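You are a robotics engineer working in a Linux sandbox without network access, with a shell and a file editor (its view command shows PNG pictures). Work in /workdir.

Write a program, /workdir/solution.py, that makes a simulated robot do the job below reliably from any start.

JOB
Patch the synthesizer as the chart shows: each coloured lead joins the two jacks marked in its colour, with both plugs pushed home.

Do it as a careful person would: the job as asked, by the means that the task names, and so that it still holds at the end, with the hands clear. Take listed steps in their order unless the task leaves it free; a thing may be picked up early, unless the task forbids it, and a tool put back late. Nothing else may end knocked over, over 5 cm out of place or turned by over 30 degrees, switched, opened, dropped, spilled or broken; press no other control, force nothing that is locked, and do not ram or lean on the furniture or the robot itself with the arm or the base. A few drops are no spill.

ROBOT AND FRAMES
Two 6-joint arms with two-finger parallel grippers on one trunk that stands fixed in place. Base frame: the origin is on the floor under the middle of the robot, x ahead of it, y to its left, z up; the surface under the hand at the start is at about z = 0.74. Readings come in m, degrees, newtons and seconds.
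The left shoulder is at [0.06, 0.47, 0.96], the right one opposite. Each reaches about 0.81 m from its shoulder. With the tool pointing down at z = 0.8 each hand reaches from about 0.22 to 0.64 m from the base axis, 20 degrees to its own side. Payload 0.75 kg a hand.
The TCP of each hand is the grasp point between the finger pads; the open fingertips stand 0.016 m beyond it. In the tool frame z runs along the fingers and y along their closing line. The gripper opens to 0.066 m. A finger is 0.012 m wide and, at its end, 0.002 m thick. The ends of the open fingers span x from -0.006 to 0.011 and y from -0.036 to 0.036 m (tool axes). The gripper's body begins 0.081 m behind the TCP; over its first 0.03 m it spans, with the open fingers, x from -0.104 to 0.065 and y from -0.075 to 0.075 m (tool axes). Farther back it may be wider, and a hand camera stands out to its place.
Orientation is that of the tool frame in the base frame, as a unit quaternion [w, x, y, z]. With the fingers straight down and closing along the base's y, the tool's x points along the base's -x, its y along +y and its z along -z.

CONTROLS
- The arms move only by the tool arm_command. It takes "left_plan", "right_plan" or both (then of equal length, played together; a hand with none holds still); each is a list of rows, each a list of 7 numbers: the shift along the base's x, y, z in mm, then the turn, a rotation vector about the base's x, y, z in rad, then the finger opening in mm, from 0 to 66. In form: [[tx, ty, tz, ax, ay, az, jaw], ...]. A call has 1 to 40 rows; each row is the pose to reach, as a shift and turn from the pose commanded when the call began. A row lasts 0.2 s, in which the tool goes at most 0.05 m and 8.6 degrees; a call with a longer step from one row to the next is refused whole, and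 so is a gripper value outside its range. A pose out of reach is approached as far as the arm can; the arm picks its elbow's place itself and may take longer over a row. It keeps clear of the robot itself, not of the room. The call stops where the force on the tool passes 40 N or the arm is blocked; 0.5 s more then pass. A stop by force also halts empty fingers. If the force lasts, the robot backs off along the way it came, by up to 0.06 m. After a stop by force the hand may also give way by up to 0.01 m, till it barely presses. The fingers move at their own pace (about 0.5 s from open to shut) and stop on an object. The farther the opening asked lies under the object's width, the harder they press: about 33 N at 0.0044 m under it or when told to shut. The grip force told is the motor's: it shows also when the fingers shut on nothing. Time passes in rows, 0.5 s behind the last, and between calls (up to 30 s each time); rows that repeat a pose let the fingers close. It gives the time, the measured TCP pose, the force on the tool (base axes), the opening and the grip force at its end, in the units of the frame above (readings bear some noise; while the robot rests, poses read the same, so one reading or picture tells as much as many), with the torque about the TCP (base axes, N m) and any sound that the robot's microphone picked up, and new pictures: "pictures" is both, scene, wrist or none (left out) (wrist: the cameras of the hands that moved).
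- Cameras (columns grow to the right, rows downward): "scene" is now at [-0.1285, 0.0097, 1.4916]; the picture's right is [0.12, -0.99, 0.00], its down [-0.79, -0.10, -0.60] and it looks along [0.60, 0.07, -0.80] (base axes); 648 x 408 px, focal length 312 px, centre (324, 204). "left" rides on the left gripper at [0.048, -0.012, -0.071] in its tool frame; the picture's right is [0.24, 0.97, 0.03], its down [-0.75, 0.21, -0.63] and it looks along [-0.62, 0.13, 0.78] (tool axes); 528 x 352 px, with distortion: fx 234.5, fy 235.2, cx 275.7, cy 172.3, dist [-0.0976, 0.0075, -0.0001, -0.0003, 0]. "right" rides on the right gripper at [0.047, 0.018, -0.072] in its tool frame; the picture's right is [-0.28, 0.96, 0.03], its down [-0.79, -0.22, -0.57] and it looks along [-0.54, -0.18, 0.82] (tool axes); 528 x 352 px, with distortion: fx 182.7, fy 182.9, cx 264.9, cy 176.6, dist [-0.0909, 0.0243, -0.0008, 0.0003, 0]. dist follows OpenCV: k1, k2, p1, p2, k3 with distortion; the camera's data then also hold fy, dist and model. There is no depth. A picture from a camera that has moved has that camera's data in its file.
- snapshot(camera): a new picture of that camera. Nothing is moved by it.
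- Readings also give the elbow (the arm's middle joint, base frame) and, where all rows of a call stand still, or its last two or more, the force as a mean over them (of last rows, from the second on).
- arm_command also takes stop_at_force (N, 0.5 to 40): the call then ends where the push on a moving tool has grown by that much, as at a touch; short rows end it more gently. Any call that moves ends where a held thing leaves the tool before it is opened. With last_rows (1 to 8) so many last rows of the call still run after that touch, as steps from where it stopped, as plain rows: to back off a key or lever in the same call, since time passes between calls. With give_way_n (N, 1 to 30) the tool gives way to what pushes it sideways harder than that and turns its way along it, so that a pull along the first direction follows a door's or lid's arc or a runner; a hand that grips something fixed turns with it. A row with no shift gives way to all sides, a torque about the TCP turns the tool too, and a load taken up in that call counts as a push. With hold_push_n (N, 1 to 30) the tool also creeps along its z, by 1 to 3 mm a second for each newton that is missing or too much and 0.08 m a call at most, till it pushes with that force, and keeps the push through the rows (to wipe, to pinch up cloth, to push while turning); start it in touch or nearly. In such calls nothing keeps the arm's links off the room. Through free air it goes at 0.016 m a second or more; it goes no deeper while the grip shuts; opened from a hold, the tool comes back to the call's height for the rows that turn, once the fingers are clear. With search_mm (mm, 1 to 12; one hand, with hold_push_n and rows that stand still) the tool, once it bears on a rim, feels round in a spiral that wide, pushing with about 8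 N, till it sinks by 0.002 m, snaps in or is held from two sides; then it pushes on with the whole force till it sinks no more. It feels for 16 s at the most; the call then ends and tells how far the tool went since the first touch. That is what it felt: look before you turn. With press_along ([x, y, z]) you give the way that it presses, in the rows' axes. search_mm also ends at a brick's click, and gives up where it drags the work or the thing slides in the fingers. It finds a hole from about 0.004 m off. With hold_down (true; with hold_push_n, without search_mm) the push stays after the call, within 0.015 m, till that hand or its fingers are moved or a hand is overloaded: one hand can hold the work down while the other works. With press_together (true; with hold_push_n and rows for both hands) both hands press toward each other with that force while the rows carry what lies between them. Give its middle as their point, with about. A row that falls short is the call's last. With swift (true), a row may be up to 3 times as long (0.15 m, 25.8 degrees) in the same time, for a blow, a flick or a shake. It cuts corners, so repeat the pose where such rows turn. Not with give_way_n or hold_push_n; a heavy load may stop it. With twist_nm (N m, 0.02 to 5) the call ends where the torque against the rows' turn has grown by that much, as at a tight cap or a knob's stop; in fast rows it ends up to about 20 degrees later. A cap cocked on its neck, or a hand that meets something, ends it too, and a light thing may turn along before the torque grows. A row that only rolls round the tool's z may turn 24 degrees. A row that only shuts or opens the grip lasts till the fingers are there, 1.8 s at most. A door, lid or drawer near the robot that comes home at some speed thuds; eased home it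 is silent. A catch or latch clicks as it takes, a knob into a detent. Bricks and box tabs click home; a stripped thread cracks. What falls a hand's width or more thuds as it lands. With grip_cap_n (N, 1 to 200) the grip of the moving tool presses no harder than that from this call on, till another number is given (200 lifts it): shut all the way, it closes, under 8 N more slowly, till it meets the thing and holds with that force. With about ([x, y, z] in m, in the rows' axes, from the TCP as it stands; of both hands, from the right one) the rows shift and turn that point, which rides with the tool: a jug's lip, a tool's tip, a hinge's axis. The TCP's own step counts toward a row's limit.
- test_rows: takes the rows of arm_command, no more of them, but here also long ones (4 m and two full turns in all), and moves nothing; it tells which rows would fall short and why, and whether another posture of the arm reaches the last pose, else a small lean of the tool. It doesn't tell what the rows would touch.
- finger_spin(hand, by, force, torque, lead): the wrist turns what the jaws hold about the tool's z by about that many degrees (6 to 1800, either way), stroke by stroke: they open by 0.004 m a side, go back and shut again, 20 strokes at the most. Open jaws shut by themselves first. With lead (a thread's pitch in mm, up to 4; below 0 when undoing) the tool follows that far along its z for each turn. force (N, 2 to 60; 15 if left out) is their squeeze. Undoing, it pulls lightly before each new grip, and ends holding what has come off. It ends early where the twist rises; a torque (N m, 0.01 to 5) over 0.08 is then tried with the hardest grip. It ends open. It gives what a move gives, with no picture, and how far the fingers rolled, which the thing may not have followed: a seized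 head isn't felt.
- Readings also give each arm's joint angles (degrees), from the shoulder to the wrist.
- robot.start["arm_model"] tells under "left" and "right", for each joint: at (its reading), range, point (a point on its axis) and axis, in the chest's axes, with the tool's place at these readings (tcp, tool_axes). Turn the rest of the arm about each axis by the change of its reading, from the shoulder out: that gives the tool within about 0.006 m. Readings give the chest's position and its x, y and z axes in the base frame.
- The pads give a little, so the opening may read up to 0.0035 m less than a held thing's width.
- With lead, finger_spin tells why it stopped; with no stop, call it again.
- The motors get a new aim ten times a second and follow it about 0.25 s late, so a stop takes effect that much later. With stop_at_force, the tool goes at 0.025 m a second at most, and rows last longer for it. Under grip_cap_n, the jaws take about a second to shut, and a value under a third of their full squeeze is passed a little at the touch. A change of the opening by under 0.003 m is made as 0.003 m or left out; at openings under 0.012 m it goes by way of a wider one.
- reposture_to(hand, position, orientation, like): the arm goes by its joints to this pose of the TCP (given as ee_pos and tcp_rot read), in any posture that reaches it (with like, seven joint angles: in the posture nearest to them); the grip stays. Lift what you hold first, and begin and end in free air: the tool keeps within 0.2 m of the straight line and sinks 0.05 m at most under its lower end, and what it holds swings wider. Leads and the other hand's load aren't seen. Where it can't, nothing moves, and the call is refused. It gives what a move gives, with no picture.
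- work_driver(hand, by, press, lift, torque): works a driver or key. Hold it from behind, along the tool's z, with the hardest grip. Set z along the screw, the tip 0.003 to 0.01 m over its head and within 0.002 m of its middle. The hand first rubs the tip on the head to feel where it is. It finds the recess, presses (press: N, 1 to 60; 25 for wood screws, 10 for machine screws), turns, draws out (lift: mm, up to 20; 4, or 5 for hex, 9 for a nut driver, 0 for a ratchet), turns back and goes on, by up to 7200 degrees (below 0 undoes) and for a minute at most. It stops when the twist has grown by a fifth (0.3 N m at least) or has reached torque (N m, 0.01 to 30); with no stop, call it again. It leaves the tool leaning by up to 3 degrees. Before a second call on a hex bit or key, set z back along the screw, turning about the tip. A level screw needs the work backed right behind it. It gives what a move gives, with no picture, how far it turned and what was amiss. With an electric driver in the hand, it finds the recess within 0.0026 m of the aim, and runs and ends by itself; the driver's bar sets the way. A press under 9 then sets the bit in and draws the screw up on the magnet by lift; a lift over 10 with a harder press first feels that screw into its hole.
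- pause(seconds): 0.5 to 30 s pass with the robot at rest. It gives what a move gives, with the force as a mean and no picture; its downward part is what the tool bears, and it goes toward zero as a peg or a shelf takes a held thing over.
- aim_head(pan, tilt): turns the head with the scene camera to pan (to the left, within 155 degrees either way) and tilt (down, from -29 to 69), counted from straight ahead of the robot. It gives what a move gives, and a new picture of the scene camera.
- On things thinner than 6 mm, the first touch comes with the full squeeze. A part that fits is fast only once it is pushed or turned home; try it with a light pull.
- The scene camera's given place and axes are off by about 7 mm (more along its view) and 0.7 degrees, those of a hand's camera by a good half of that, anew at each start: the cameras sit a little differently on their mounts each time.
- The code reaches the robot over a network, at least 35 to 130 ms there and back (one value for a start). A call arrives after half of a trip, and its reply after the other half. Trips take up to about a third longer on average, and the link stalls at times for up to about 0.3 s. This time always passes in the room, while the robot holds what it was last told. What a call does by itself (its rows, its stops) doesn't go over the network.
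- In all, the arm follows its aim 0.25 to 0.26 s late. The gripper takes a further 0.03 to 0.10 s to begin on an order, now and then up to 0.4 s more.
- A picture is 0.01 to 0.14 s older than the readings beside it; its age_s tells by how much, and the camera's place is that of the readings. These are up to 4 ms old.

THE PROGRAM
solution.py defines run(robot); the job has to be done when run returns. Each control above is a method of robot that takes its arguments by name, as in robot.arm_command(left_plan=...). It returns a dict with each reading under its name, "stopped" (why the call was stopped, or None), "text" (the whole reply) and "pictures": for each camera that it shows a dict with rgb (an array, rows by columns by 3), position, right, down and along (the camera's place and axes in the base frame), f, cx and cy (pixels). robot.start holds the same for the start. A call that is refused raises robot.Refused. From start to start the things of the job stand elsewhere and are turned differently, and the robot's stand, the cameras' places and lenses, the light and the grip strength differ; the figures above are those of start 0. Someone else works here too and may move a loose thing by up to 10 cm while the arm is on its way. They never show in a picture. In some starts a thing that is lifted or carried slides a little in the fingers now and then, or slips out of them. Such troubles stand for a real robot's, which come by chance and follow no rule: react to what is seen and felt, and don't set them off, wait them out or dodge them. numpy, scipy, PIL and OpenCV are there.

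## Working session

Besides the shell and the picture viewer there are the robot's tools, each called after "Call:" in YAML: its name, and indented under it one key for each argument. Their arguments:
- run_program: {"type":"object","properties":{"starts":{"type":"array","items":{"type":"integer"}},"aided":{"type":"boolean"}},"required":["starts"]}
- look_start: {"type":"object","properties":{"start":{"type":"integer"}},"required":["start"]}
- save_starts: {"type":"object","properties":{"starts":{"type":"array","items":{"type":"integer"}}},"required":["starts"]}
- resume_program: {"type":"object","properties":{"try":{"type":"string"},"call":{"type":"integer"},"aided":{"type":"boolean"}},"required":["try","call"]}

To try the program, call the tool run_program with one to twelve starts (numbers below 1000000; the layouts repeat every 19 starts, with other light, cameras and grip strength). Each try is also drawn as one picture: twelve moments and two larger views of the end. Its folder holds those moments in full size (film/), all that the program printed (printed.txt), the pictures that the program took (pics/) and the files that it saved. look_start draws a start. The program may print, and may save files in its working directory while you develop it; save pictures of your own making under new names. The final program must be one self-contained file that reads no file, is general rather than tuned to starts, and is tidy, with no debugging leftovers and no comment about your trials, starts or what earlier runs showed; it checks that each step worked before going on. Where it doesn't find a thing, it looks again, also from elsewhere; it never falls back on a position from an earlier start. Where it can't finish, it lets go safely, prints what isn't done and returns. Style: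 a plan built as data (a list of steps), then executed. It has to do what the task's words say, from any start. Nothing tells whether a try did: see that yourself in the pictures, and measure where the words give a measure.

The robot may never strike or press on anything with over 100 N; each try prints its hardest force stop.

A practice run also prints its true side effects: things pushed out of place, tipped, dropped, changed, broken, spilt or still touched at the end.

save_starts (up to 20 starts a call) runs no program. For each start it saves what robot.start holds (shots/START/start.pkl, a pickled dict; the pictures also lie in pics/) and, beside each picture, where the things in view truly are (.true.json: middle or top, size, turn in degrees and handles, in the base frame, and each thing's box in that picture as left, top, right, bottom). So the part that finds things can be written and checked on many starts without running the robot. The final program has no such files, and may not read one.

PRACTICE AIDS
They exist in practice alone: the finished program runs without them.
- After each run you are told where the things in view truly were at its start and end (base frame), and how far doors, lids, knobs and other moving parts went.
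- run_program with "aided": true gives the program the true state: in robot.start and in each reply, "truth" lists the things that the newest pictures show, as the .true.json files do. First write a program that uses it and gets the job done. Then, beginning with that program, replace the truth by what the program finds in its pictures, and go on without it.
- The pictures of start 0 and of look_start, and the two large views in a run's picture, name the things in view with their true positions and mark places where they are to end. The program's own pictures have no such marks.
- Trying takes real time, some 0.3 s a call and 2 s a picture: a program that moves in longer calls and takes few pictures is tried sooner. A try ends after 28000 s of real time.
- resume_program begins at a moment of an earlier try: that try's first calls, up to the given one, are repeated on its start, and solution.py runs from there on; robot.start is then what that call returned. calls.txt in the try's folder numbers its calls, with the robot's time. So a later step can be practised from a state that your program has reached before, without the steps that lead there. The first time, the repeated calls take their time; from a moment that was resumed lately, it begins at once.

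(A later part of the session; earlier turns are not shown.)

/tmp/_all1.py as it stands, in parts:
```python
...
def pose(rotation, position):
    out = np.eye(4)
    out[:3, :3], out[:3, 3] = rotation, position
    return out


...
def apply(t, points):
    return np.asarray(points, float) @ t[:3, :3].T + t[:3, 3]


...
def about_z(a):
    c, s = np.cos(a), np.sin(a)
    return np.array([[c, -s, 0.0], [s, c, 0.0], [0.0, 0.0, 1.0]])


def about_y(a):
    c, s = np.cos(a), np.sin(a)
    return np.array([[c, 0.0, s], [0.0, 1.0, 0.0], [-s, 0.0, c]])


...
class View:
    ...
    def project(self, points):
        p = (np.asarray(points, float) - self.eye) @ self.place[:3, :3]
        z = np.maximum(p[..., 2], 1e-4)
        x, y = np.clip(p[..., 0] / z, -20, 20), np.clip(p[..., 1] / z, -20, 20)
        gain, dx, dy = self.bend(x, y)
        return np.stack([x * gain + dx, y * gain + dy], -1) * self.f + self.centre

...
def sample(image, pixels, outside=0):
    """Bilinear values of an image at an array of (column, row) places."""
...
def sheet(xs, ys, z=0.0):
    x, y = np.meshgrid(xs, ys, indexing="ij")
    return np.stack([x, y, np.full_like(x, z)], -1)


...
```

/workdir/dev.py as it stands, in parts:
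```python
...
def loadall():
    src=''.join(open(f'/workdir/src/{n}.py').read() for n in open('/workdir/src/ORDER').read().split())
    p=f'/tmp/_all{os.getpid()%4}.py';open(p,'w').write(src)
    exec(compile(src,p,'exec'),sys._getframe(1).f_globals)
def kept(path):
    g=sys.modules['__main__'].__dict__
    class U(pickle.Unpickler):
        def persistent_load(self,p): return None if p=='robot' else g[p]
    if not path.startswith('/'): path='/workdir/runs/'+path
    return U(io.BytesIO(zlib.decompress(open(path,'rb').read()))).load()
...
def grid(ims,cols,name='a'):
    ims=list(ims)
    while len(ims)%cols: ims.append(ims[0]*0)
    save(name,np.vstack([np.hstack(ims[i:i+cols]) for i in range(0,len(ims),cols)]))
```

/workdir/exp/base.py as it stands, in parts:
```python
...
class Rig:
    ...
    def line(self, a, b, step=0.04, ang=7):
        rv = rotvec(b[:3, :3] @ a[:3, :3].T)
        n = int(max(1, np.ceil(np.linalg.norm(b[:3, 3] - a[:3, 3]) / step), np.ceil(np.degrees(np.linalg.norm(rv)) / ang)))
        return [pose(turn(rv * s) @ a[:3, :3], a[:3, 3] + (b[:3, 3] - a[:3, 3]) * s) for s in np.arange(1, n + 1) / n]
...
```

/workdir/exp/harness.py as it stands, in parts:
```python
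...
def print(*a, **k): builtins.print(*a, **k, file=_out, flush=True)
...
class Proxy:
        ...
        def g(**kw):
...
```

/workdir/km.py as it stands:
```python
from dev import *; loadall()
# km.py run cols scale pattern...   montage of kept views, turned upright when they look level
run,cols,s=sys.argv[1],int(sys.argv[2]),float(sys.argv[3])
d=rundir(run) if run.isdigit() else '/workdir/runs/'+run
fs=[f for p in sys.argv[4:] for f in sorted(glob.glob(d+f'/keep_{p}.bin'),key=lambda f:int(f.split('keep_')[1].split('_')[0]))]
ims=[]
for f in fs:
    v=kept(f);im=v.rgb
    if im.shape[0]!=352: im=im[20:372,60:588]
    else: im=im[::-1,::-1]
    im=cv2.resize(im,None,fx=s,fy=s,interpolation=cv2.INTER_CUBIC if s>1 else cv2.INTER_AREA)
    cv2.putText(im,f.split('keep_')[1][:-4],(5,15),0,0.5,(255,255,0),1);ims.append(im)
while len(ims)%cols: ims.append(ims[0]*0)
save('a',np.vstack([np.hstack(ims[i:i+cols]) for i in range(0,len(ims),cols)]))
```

View /workdir/start0/pics/000_scene.png

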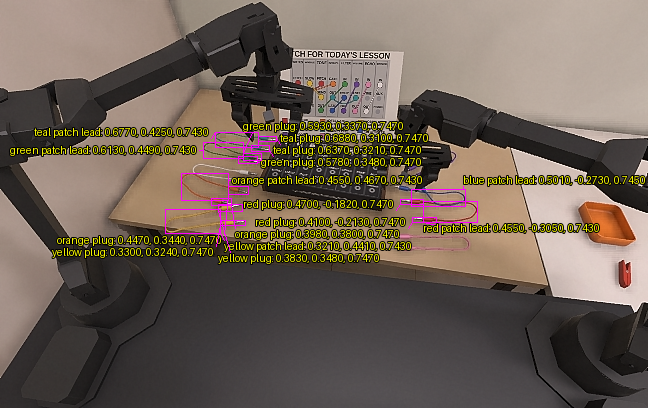

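```bash
cd /workdir && ls runs/018_start0 runs/018_start0/film runs/017_start0 shots/0 shots/0/pics; cat shots/0/pics/*scene*.true.json | head -c 2500
```

```text
runs/017_start0:
calls.txt
film
film.png
keep_249_a.bin
log.pkl
out.txt
pics
printed.txt
solution.py

runs/018_start0:
calls.txt
film
film.png
keep_249_a.bin
keep_250_a.bin
keep_323_b.bin
keep_324_b.bin
log.pkl
out.txt
pics
printed.txt
solution.py

runs/018_start0/film:
00_243s.png
01_257s.png
02_257s.png
03_271s.png
04_286s.png
05_286s.png
06_302s.png
07_302s.png
08_318s.png
09_335s.png
10_335s.png
11_340s.png

shots/0:
pics
start.pkl

shots/0/pics:
000_left.json
000_left.png
000_left.true.json
000_right.json
000_right.png
000_right.true.json
000_scene.json
000_scene.png
000_scene.true.json
{"time_s": 0.0, "things": [{"name": "red patch lead", "centre": [0.455, -0.305, 0.743], "corners": [[0.454, -0.366, 0.742], [0.484, -0.364, 0.742], [0.472, -0.213, 0.747], [0.411, -0.244, 0.747]], "top_z": 0.747, "box": [423, 201, 477, 222]}, {"name": "red plug", "centre": [0.41, -0.213, 0.747], "size": [0.014, 0.014, 0.067], "yaw": 5.0, "tilt": 90, "foot_top_z": [0.74, 0.754], "box": [412, 217, 436, 222]}, {"name": "red plug", "centre": [0.47, -0.182, 0.747], "size": [0.014, 0.014, 0.067], "yaw": 179.0, "tilt": 90, "foot_top_z": [0.74, 0.754], "box": [400, 199, 423, 204]}, {"name": "orange patch lead", "centre": [0.455, 0.467, 0.743], "corners": [[0.454, 0.374, 0.747], [0.496, 0.522, 0.742], [0.465, 0.532, 0.742], [0.403, 0.41, 0.747]], "top_z": 0.747, "box": [181, 173, 228, 200]}, {"name": "orange plug", "centre": [0.398, 0.38, 0.747], "size": [0.014, 0.014, 0.067], "yaw": -9.0, "tilt": 90, "foot_top_z": [0.739, 0.754], "box": [211, 198, 231, 205]}, {"name": "orange plug", "centre": [0.447, 0.344, 0.747], "size": [0.014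, 0.014, 0.067], "yaw": 147.0, "tilt": 90, "foot_top_z": [0.74, 0.754], "box": [228, 186, 248, 194]}, {"name": "yellow patch lead", "centre": [0.321, 0.441, 0.743], "corners": [[0.324, 0.355, 0.747], [0.371, 0.377, 0.747], [0.314, 0.509, 0.743], [0.283, 0.497, 0.741]], "top_z": 0.747, "box": [165, 209, 220, 233]}, {"name": "yellow plug", "centre": [0.33, 0.324, 0.747], "size": [0.014, 0.014, 0.067], "yaw": -169.0, "tilt": 90, "foot_top_z": [0.739, 0.754], "box": [220, 220, 245, 225]}, {"name": "yellow plug", "centre": [0.383, 0.348, 0.747], "size": [0.014, 0.014, 0.067], "yaw": -158.0, "tilt": 90, "foot_top_z": [0.739, 0.755], "box": [218, 204, 242, 211]}, {"name": "green patch lead", "centre": [0.613, 0.449, 0.743], "corners": [[0.6, 0.367, 0.747], [0.645, 0.506, 0.742], [0.615, 0.513, 0.742], [0.584, 0.379, 0.747]], "top_z": 0.747, "box": [203, 142, 243, 158]}, {"name": "green plug", "centre": [0.578, 0.348, 0.747], "size": [0.014, 0.014, 0.067], "yaw": 162.0, "tilt": 90, "foot_top_z": [0.74, 0.754], "box": [238, 156, 257, 163]}, {"name": "green plug", "centre": [0.593, 0.337, 0.747], "size": [0.014, 0.014, 0.067], "yaw": 15.0, "tilt": 90, "foot_top_z": [0.74, 0.754], "box": [243, 153, 261, 160]}, {"name": "teal patch lead", "centre": [0.677, 0.425, 0.743], "corners": [[0.69, 0.341, 0.747], [0.701, 0.486, 0.742], [0.674, 0.49, 0.742], [0.642, 0.352, 0.747]], "top_z": 0.747, "box": [215, 132, 258, 147]}, {"name": "teal plug", "centre": [0
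```

View /workdir/runs/016_start0/film.png

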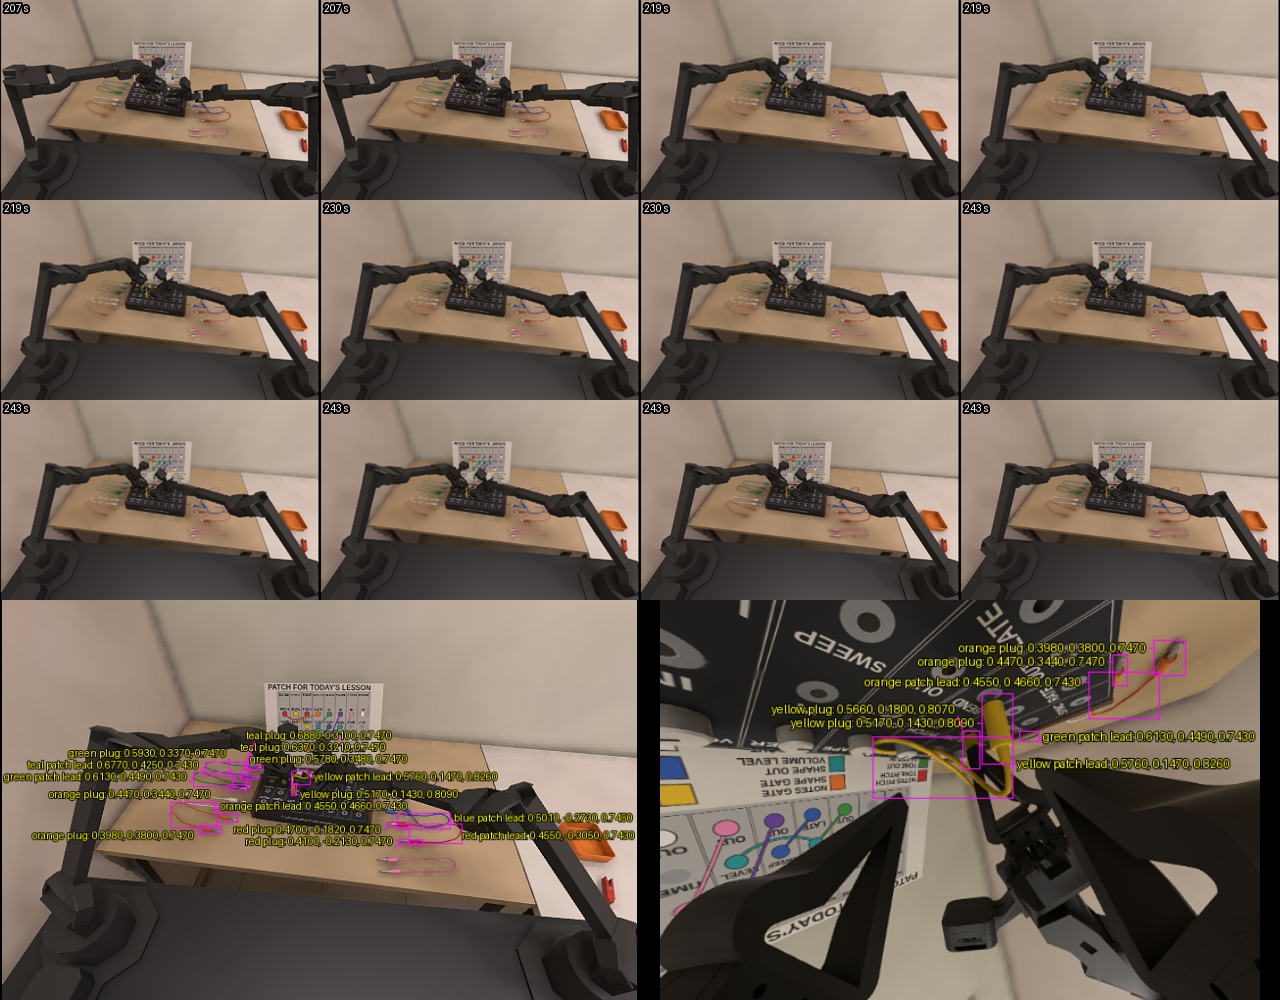

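```bash
cd /workdir && python km.py 008_start0 3 1 '*scan*' '*scene' && cp v/a.png v/b.png && python km.py 016 3 1 '*bL' '*eL' '*eR' '*aR'; cat runs/016_start0/out.txt | cut -c1-220 | head -60
```

```text
[193 t=215] in [0.86 0.2 ] [0.5609 0.1887 0.8439] [-0.0028 -0.0066 -1.    ] in left [10.7  0.5 32.2] [21.3  1.2]
[193 t=215] tip [ 0.4 -0.8 17.5] C [ 0.7 -0.1  0.1] F [-0.7  0.4  2.2] lag [ 0.   0.9  0.3 -0.  -0.1  0.2] tau [ 0.04 -1.05 -0.39 -0.06  0.14 -0.06]
[196 t=217] in [0.86 0.31] [0.5601 0.1888 0.8368] [ 0.002  -0.0018 -1.    ] in left [10.6  0.5 32.1] [21.4  1.3]
[196 t=217] tip [-0.4 -0.4 10.6] C [0.5 0.1 0.2] F [1.1 0.9 3.3] lag [-0.3  0.9  0.1  0.2  0.1 -0.3] tau [ 0.66 -1.83 -1.21  0.12 -0.24  0.07]
[199 t=219] in [0.86 0.32] [0.5599 0.189  0.8312] [-0.0033  0.002  -1.    ] in left [10.7  0.4 32. ] [21.5  1.2]
[199 t=219] tip [-0.4 -0.4  4.7] C [ 0.9 -0.3 -0. ] F [-4.3  3.5  2.2] lag [ 0.   0.7  0.  -0.1 -0.3  0.1] tau [ 0.54 -0.67  0.96  0.11  0.92 -0.05]
[202 t=220] in [0.87 0.35] [0.5598 0.1893 0.8261] [-0.0315  0.0069 -0.9995] in left [10.9  0.3 31.9] [22.9  0.5]
[202 t=220] tip [-1.2  0.1 -0.3] C [ 1.  -0.2  0. ] F [0.  0.5 2.5] lag [ 0.   0.6  0.8  0.2 -0.7 -0.3] tau [ 0.17 -1.32 -0.71  0.06 -0.05  0.07]
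[205 t=222] in [0.87 0.43] [0.5602 0.1893 0.8206] [ 0.0031 -0.0097 -0.9999] in left [10.7  0.4 32.5] [21.   0.8]
[205 t=222] tip [ 0.1 -0.1 -5.9] C [ 0.9  0.1 -0.1] F [0.  0.  2.9] lag [ 0.   0.8  0.5 -0.  -0.4  0.3] tau [ 0.06 -1.51 -0.86 -0.12 -0.07 -0.09]
[208 t=224] in [0.87 0.48] [0.5606 0.1893 0.8166] [ 0.0085 -0.0073 -0.9999] in left [10.9  0.3 32.2] [21.   0.9]
[208 t=224] tip [ 0.6 -0.2 -9.6] C [ 0.9 -0.   0.3] F [-4.   1.4  4.3] lag [ 0.   1.   0.5 -0.3 -0.3  0.4] tau [-0.45 -1.82  0.01 -0.13  0.67 -0.03]
[211 t=226] in [0.87 0.42] [0.5613 0.1891 0.8155] [-0.0255  0.0043 -0.9997] in left [11.6  0.1 31.9] [23.5  0.3]
[211 t=226] tip [  0.1  -0.1 -10.7] C [ 0.6 -0.1  0.3] F [-1.2  1.   8.5] lag [ 0.   1.5  0.4 -0.3 -0.2  0.5] tau [ 0.19 -4.42 -2.18 -0.06 -0.07 -0.06]
[214 t=229] in [0.9  0.43] [0.5619 0.1886 0.8147] [-0.0361  0.0098 -0.9993] in left [12.3  0.1 31.4] [24.7  0.4]
[214 t=229] tip [  0.3  -0.2 -11. ] C [0.5 0.2 0.7] F [-5.2  3.1 16.5] lag [-0.1  2.1  0.7  0.2 -0.7 -0.2] tau [ 0.1  -8.54 -3.55 -0.14  0.15 -0.06]
[217 t=230] in [0.91 0.43] [0.5618 0.1882 0.8147] [-0.0402  0.0115 -0.9991] in left [12.4  0.  31.2] [25.  -0.1]
[217 t=230] tip [  0.1  -0.3 -11. ] C [0.5 0.4 0.7] F [-9.9  7.4 19.3] lag [-0.1  2.9  1.1 -0.2 -0.2  0.4] tau [ 0.79 -9.96 -3.07  0.06  0.58  0.04]
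[220 t=232] in [0.92 0.43] [0.5619 0.1883 0.8144] [-0.0394  0.013  -0.9991] in left [12.5  0.1 31.1] [25.  0.]
[220 t=232] tip [  0.1  -0.3 -11. ] C [0.5 0.2 1. ] F [-4.6  0.8 24.8] lag [0.4 3.5 1.6 0.1 0.5 0.6] tau [ -0.91 -13.75  -7.19  -0.51  -1.    -0.06]
[223 t=234] in [0.9  0.36] [0.5598 0.1895 0.8011] [-0.0506  0.0135 -0.9986] in left [10.7  0.1 31. ] [24.1 -0.3]
[223 t=234] tip [ -2.    0.9 -24.2] C [0.8 0.2 1. ] F [ 0.9 -1.9 18.4] lag [ 0.4  2.8  1.9  0.6  1.  -0. ] tau [ -0.65 -10.93  -6.99  -0.48  -1.79  -0.06]
[226 t=235] in [0.9  0.37] [0.5597 0.1894 0.8009] [-0.0551  0.0216 -0.9982] in left [10.7  0.1 31. ] [24.5 -0.4]
[226 t=235] tip [ -2.2   1.1 -24.4] C [0.7 0.2 1.1] F [ 7.4 -4.4 20.3] lag [ 0.6  3.3  2.4  0.3  1.6 -0.1] tau [ -0.11 -12.93  -9.91  -0.41  -3.27   0.01]
[229 t=237] in [0.9  0.35] [0.5599 0.1892 0.8007] [-0.0461  0.0135 -0.9988] in left [10.6  0.  31. ] [23.8 -0.6]
[229 t=237] tip [ -2.    0.8 -24.5] C [0.6 0.3 1.2] F [ 3.8 -4.3 23.3] lag [0.6 3.9 2.9 0.6 2.1 0.2] tau [ -0.99 -14.49 -10.13  -0.59  -3.11  -0.04]
[232 t=238] in [0.88 0.36] [0.5597 0.1892 0.8004] [-0.0509  0.015  -0.9986] in left [10.   0.  30.6] [23.9 -0.7]
[232 t=238] tip [ -2.1   0.8 -24.6] C [0.8 0.4 1.4] F [ 7.1 -6.1 25.2] lag [0.6 4.5 3.3 0.7 2.6 0. ] tau [ -0.92 -16.21 -12.14  -0.65  -4.1   -0.05]
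[235 t=240] in [0.89 0.36] [0.5596 0.1894 0.8009] [-0.0463  0.0135 -0.9988] in left [ 9.9  0.2 30.6] [23.7 -0.3]
[235 t=240] tip [ -1.9   0.7 -24.6] C [0.9 0.2 0.9] F [ 1.2 -1.9 15.9] lag [0.5 2.7 1.9 0.4 0.9 0.1] tau [-0.5  -9.65 -6.33 -0.33 -1.79 -0.06]
[238 t=242] in [0.89 0.39] [0.5603 0.1895 0.8013] [-0.0766  0.0193 -0.9969] in left [10.7  0.2 30.3] [25.9 -0.3]
[238 t=242] tip [ -2.4   0.8 -24.6] C [ 0.6 -0.1  0.4] F [-2.8  0.8  7.9] lag [ 0.3  0.9  0.4  0.  -0.1  0. ] tau [-0.42 -4.28 -1.88 -0.13 -0.13  0.02]
[241 t=243] in [0.9  0.21] [0.5598 0.1894 0.8017] [-0.0713  0.0252 -0.9971] in left [ 9.6 -0.6 28.2] [25.7  0.1]
[241 t=243] tip [ -2.1   1.  -24.6] C [1.2 0.2 0. ] F [0.  0.  2.9] lag [ 0.2  0.7  0.4 -0.  -0.1  0. ] tau [-0.09 -1.65 -0.97  0.03 -0.19  0.09]
CHECKPOINT 241 Traceback (most recent call last):
  File "/workdir/km.py", line 14, in <module>
    save('a',np.vstack([np.hstack(ims[i:i+cols]) for i in range(0,len(ims),cols)]))
             ~~~~~~~~~^^^^^^^^^^^^^^^^^^^^^^^^^^^^^^^^^^^^^^^^^^^^^^^^^^^^^^^^^^^^
    return _nx.concatenate(arrs, 0, dtype=dtype, casting=casting)
           ~~~~~~~~~~~~~~~^^^^^^^^^^^^^^^^^^^^^^^^^^^^^^^^^^^^^^^
ValueError: need at least one array to concatenate
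```

View /workdir/v/b.png

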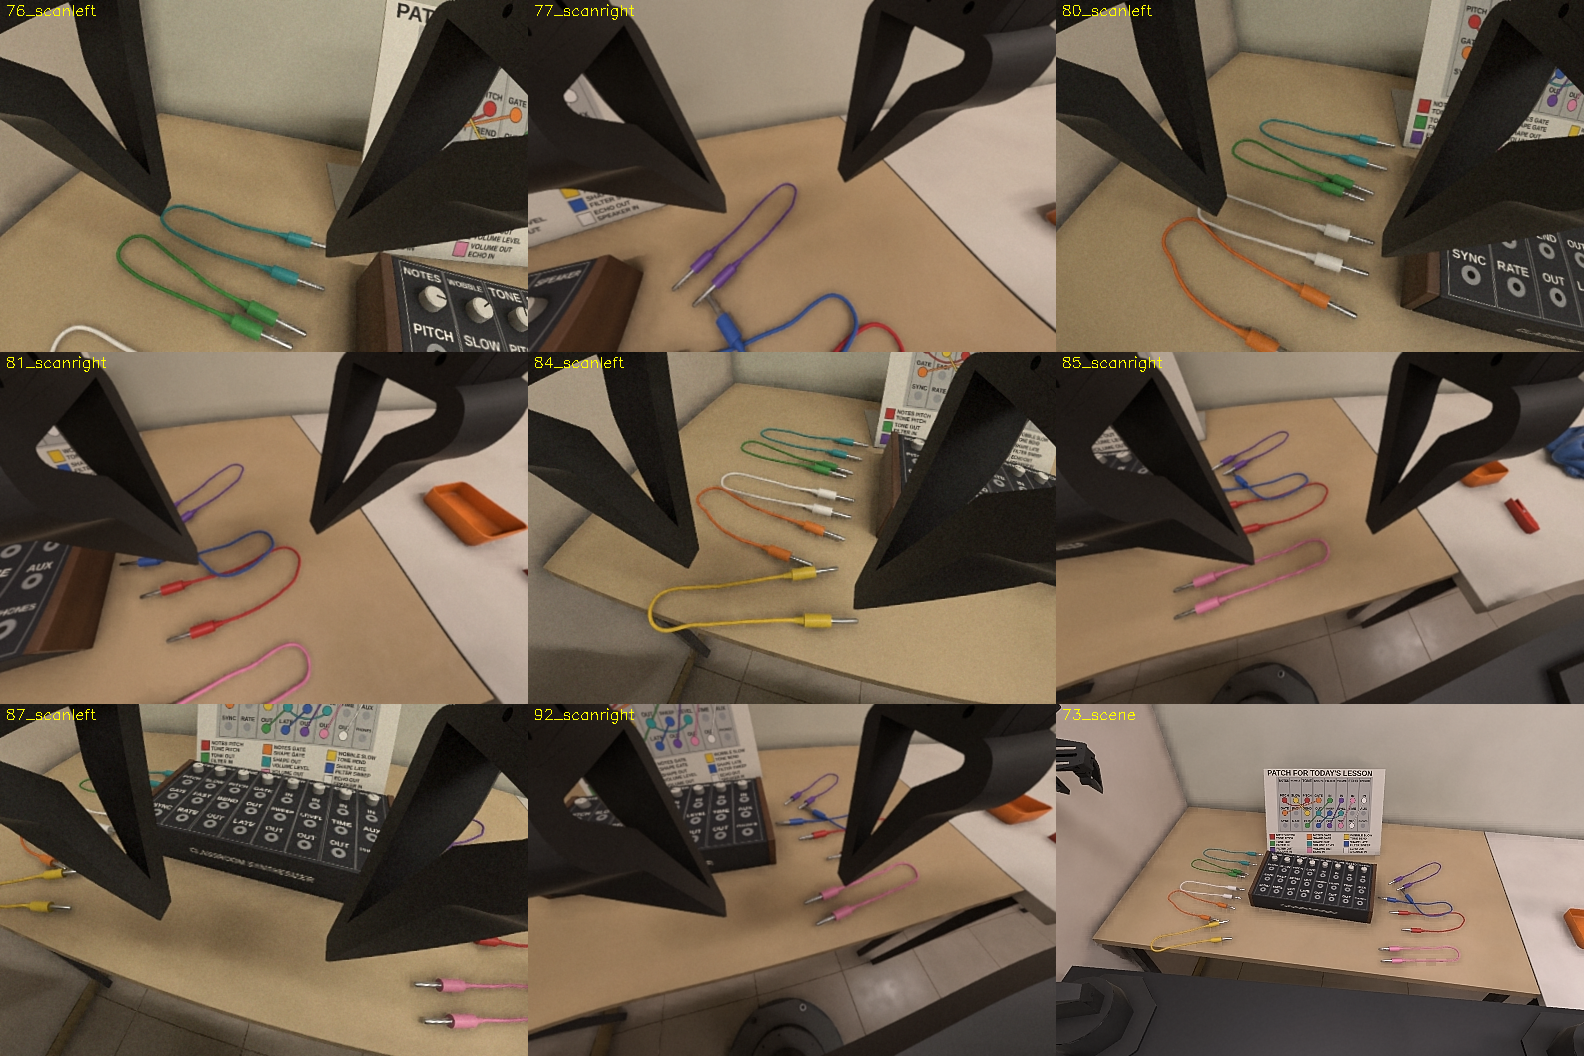

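```bash
cd /workdir && ls runs/008_start0 && cat > t.py <<'E'
from dev import *; loadall()
ims=[]
for s in (0,2,3,5,6,8,11,14,15,16,23,37):
    rig,sv=kept(f'008_start{s}/state_95.bin')[:2]
    v=kept(f'008_start{s}/keep_73_scene.bin')
    c=v.project(apply(sv.panel,[.27,-.05,.08]))
    k=2.0
    M=np.array([[k,0,200-k*c[0]],[0,k,150-k*c[1]]])
    im=cv2.warpAffine(v.rgb,M,(400,300),flags=cv2.INTER_CUBIC);cv2.putText(im,str(s),(3,14),0,.5,(255,255,0));ims.append(im)
grid(ims,4)
E
python t.py
```

```text
calls.txt
film
film.png
keep_73_scene.bin
keep_76_scanleft.bin
keep_77_scanright.bin
keep_80_scanleft.bin
keep_81_scanright.bin
keep_84_scanleft.bin
keep_85_scanright.bin
keep_87_scanleft.bin
keep_89_chartleft.bin
keep_92_scanright.bin
keep_94_chartright.bin
log.pkl
out.txt
pics
printed.txt
solution.py
state_95.bin
```

View /workdir/v/a.png

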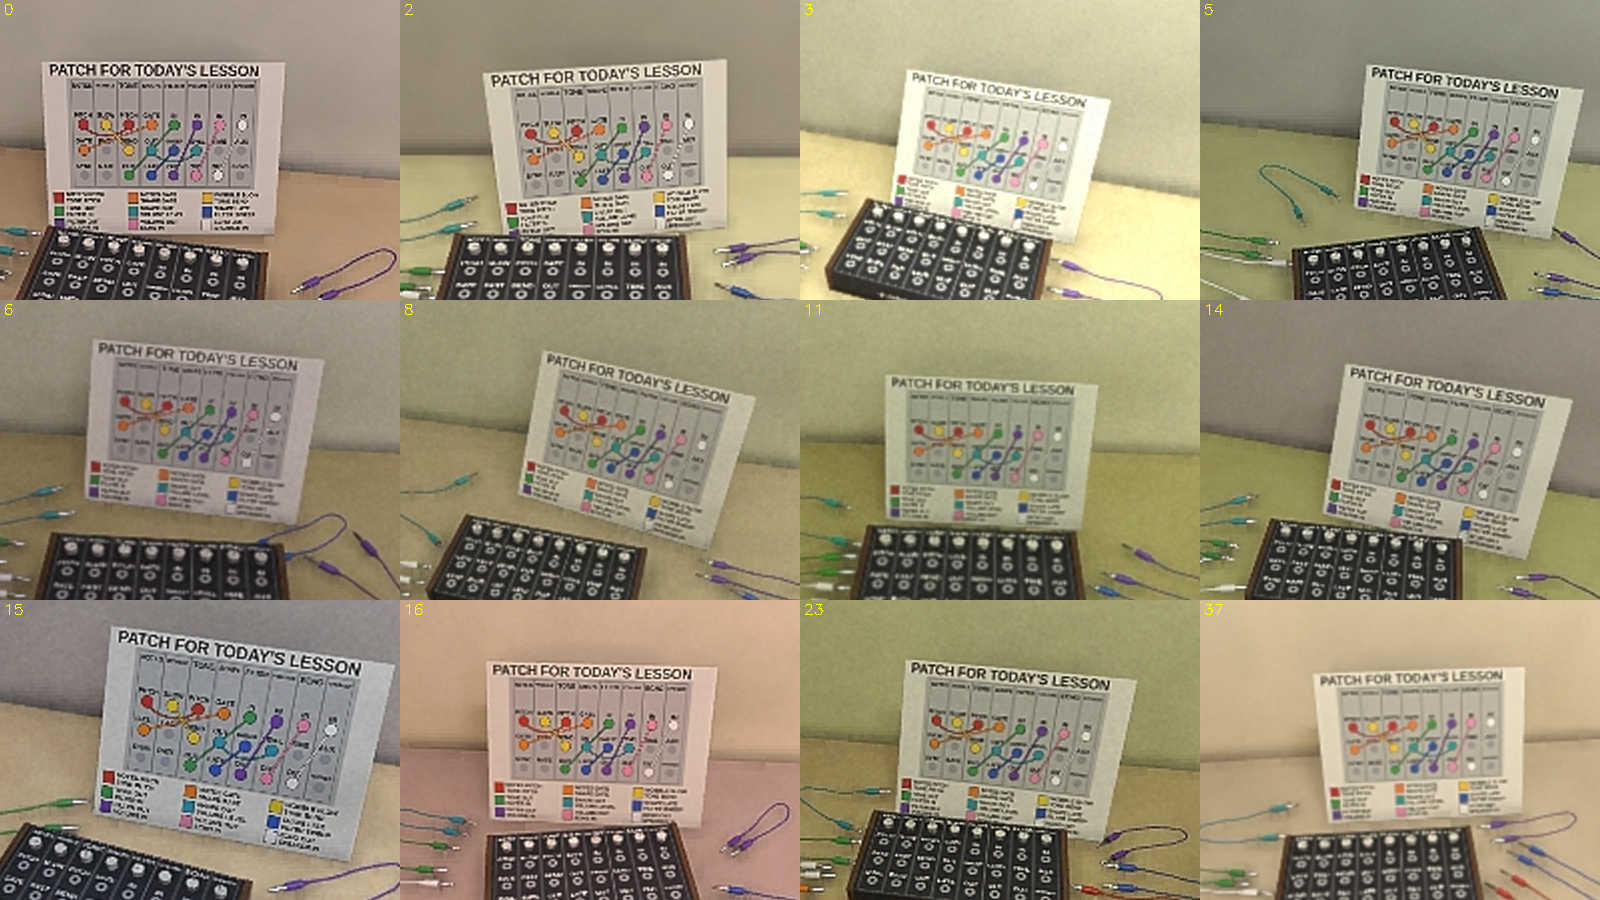

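```bash
cd /workdir && cat > t.py <<'E'
from dev import *; loadall()
C={5:((1200,0),[(1367,65),(1584,89),(1552,238),(1352,205)]),8:((400,300),[(543,351),(755,395),(701,550),(518,494)]),6:((0,300),[(93,339),(324,360),(296,522),(84,495)]),15:((0,600),[(111,626),(394,661),(350,860),(93,812)])}
ims=[]
for s,(o,p) in C.items():
    rig,sv=kept(f'008_start{s}/state_95.bin')[:2]
    v=kept(f'008_start{s}/keep_73_scene.bin')
    c=v.project(apply(sv.panel,[.27,-.05,.08]))
    px=(np.array(p)-o-[200,150])/2+c
    def T(a): return pose(about_z(a[2])@about_y(a[3]),[a[0],a[1],sv.table+.003])
    def f(a): return (v.project(apply(T(a),[[0,a[4]/2,a[5]],[0,-a[4]/2,a[5]],[0,-a[4]/2,0],[0,a[4]/2,0]]))-px).ravel()
    r=least_squares(f,[.7,0,0,.2,.4,.3]);a=r.x;print(s,a,np.degrees(a[2:4]),a[5]/a[4],sv.size,np.abs(r.fun).max())
    k=a[4]/.4;g=sheet(np.arange(.32,-.01,-.0005),np.arange(.21,-.21,-.0005))
    im=sample(v.rgb,v.project(apply(T(a),g[...,[2,1,0]]*k)))
    for z in np.arange(0,.32,.05): cv2.line(im,(0,int((.32-z)*2000)),(12,int((.32-z)*2000)),(255,0,0))
    ims.append(im)
grid(ims,2)
E
python t.py; grep -ho '"name": "[a-z ]*"' shots/*/pics/*.true.json | sort | uniq -c
```

```text
5 [ 0.6082 -0.0679 -0.1381  0.5828  0.4128  0.286 ] [-7.9148 33.3907] 0.6928361663729466 0.9917886742657319 0.31874429913199265
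8 [ 0.6272 -0.0131 -0.3194  0.5162  0.3964  0.2916] [-18.2986  29.5786] 0.7356424708559118 0.9732646553243196 1.260666781460145
6 [ 0.7123  0.001  -0.0969  0.5322  0.4075  0.2848] [-5.5541 30.4917] 0.6987213681685166 1.09225113418733 0.16711747135602195
15 [ 0.5852 -0.0169 -0.1459  0.5401  0.4114  0.2932] [-8.3579 30.9438] 0.7128677156866265 0.9788775371619696 0.656582214950518
     57 "name": "blue patch lead"
      3 "name": "blue plug"
     57 "name": "green patch lead"
    114 "name": "green plug"
     57 "name": "orange patch lead"
    114 "name": "orange plug"
     57 "name": "red patch lead"
    114 "name": "red plug"
     57 "name": "teal patch lead"
    114 "name": "teal plug"
     57 "name": "yellow patch lead"
    111 "name": "yellow plug"
```

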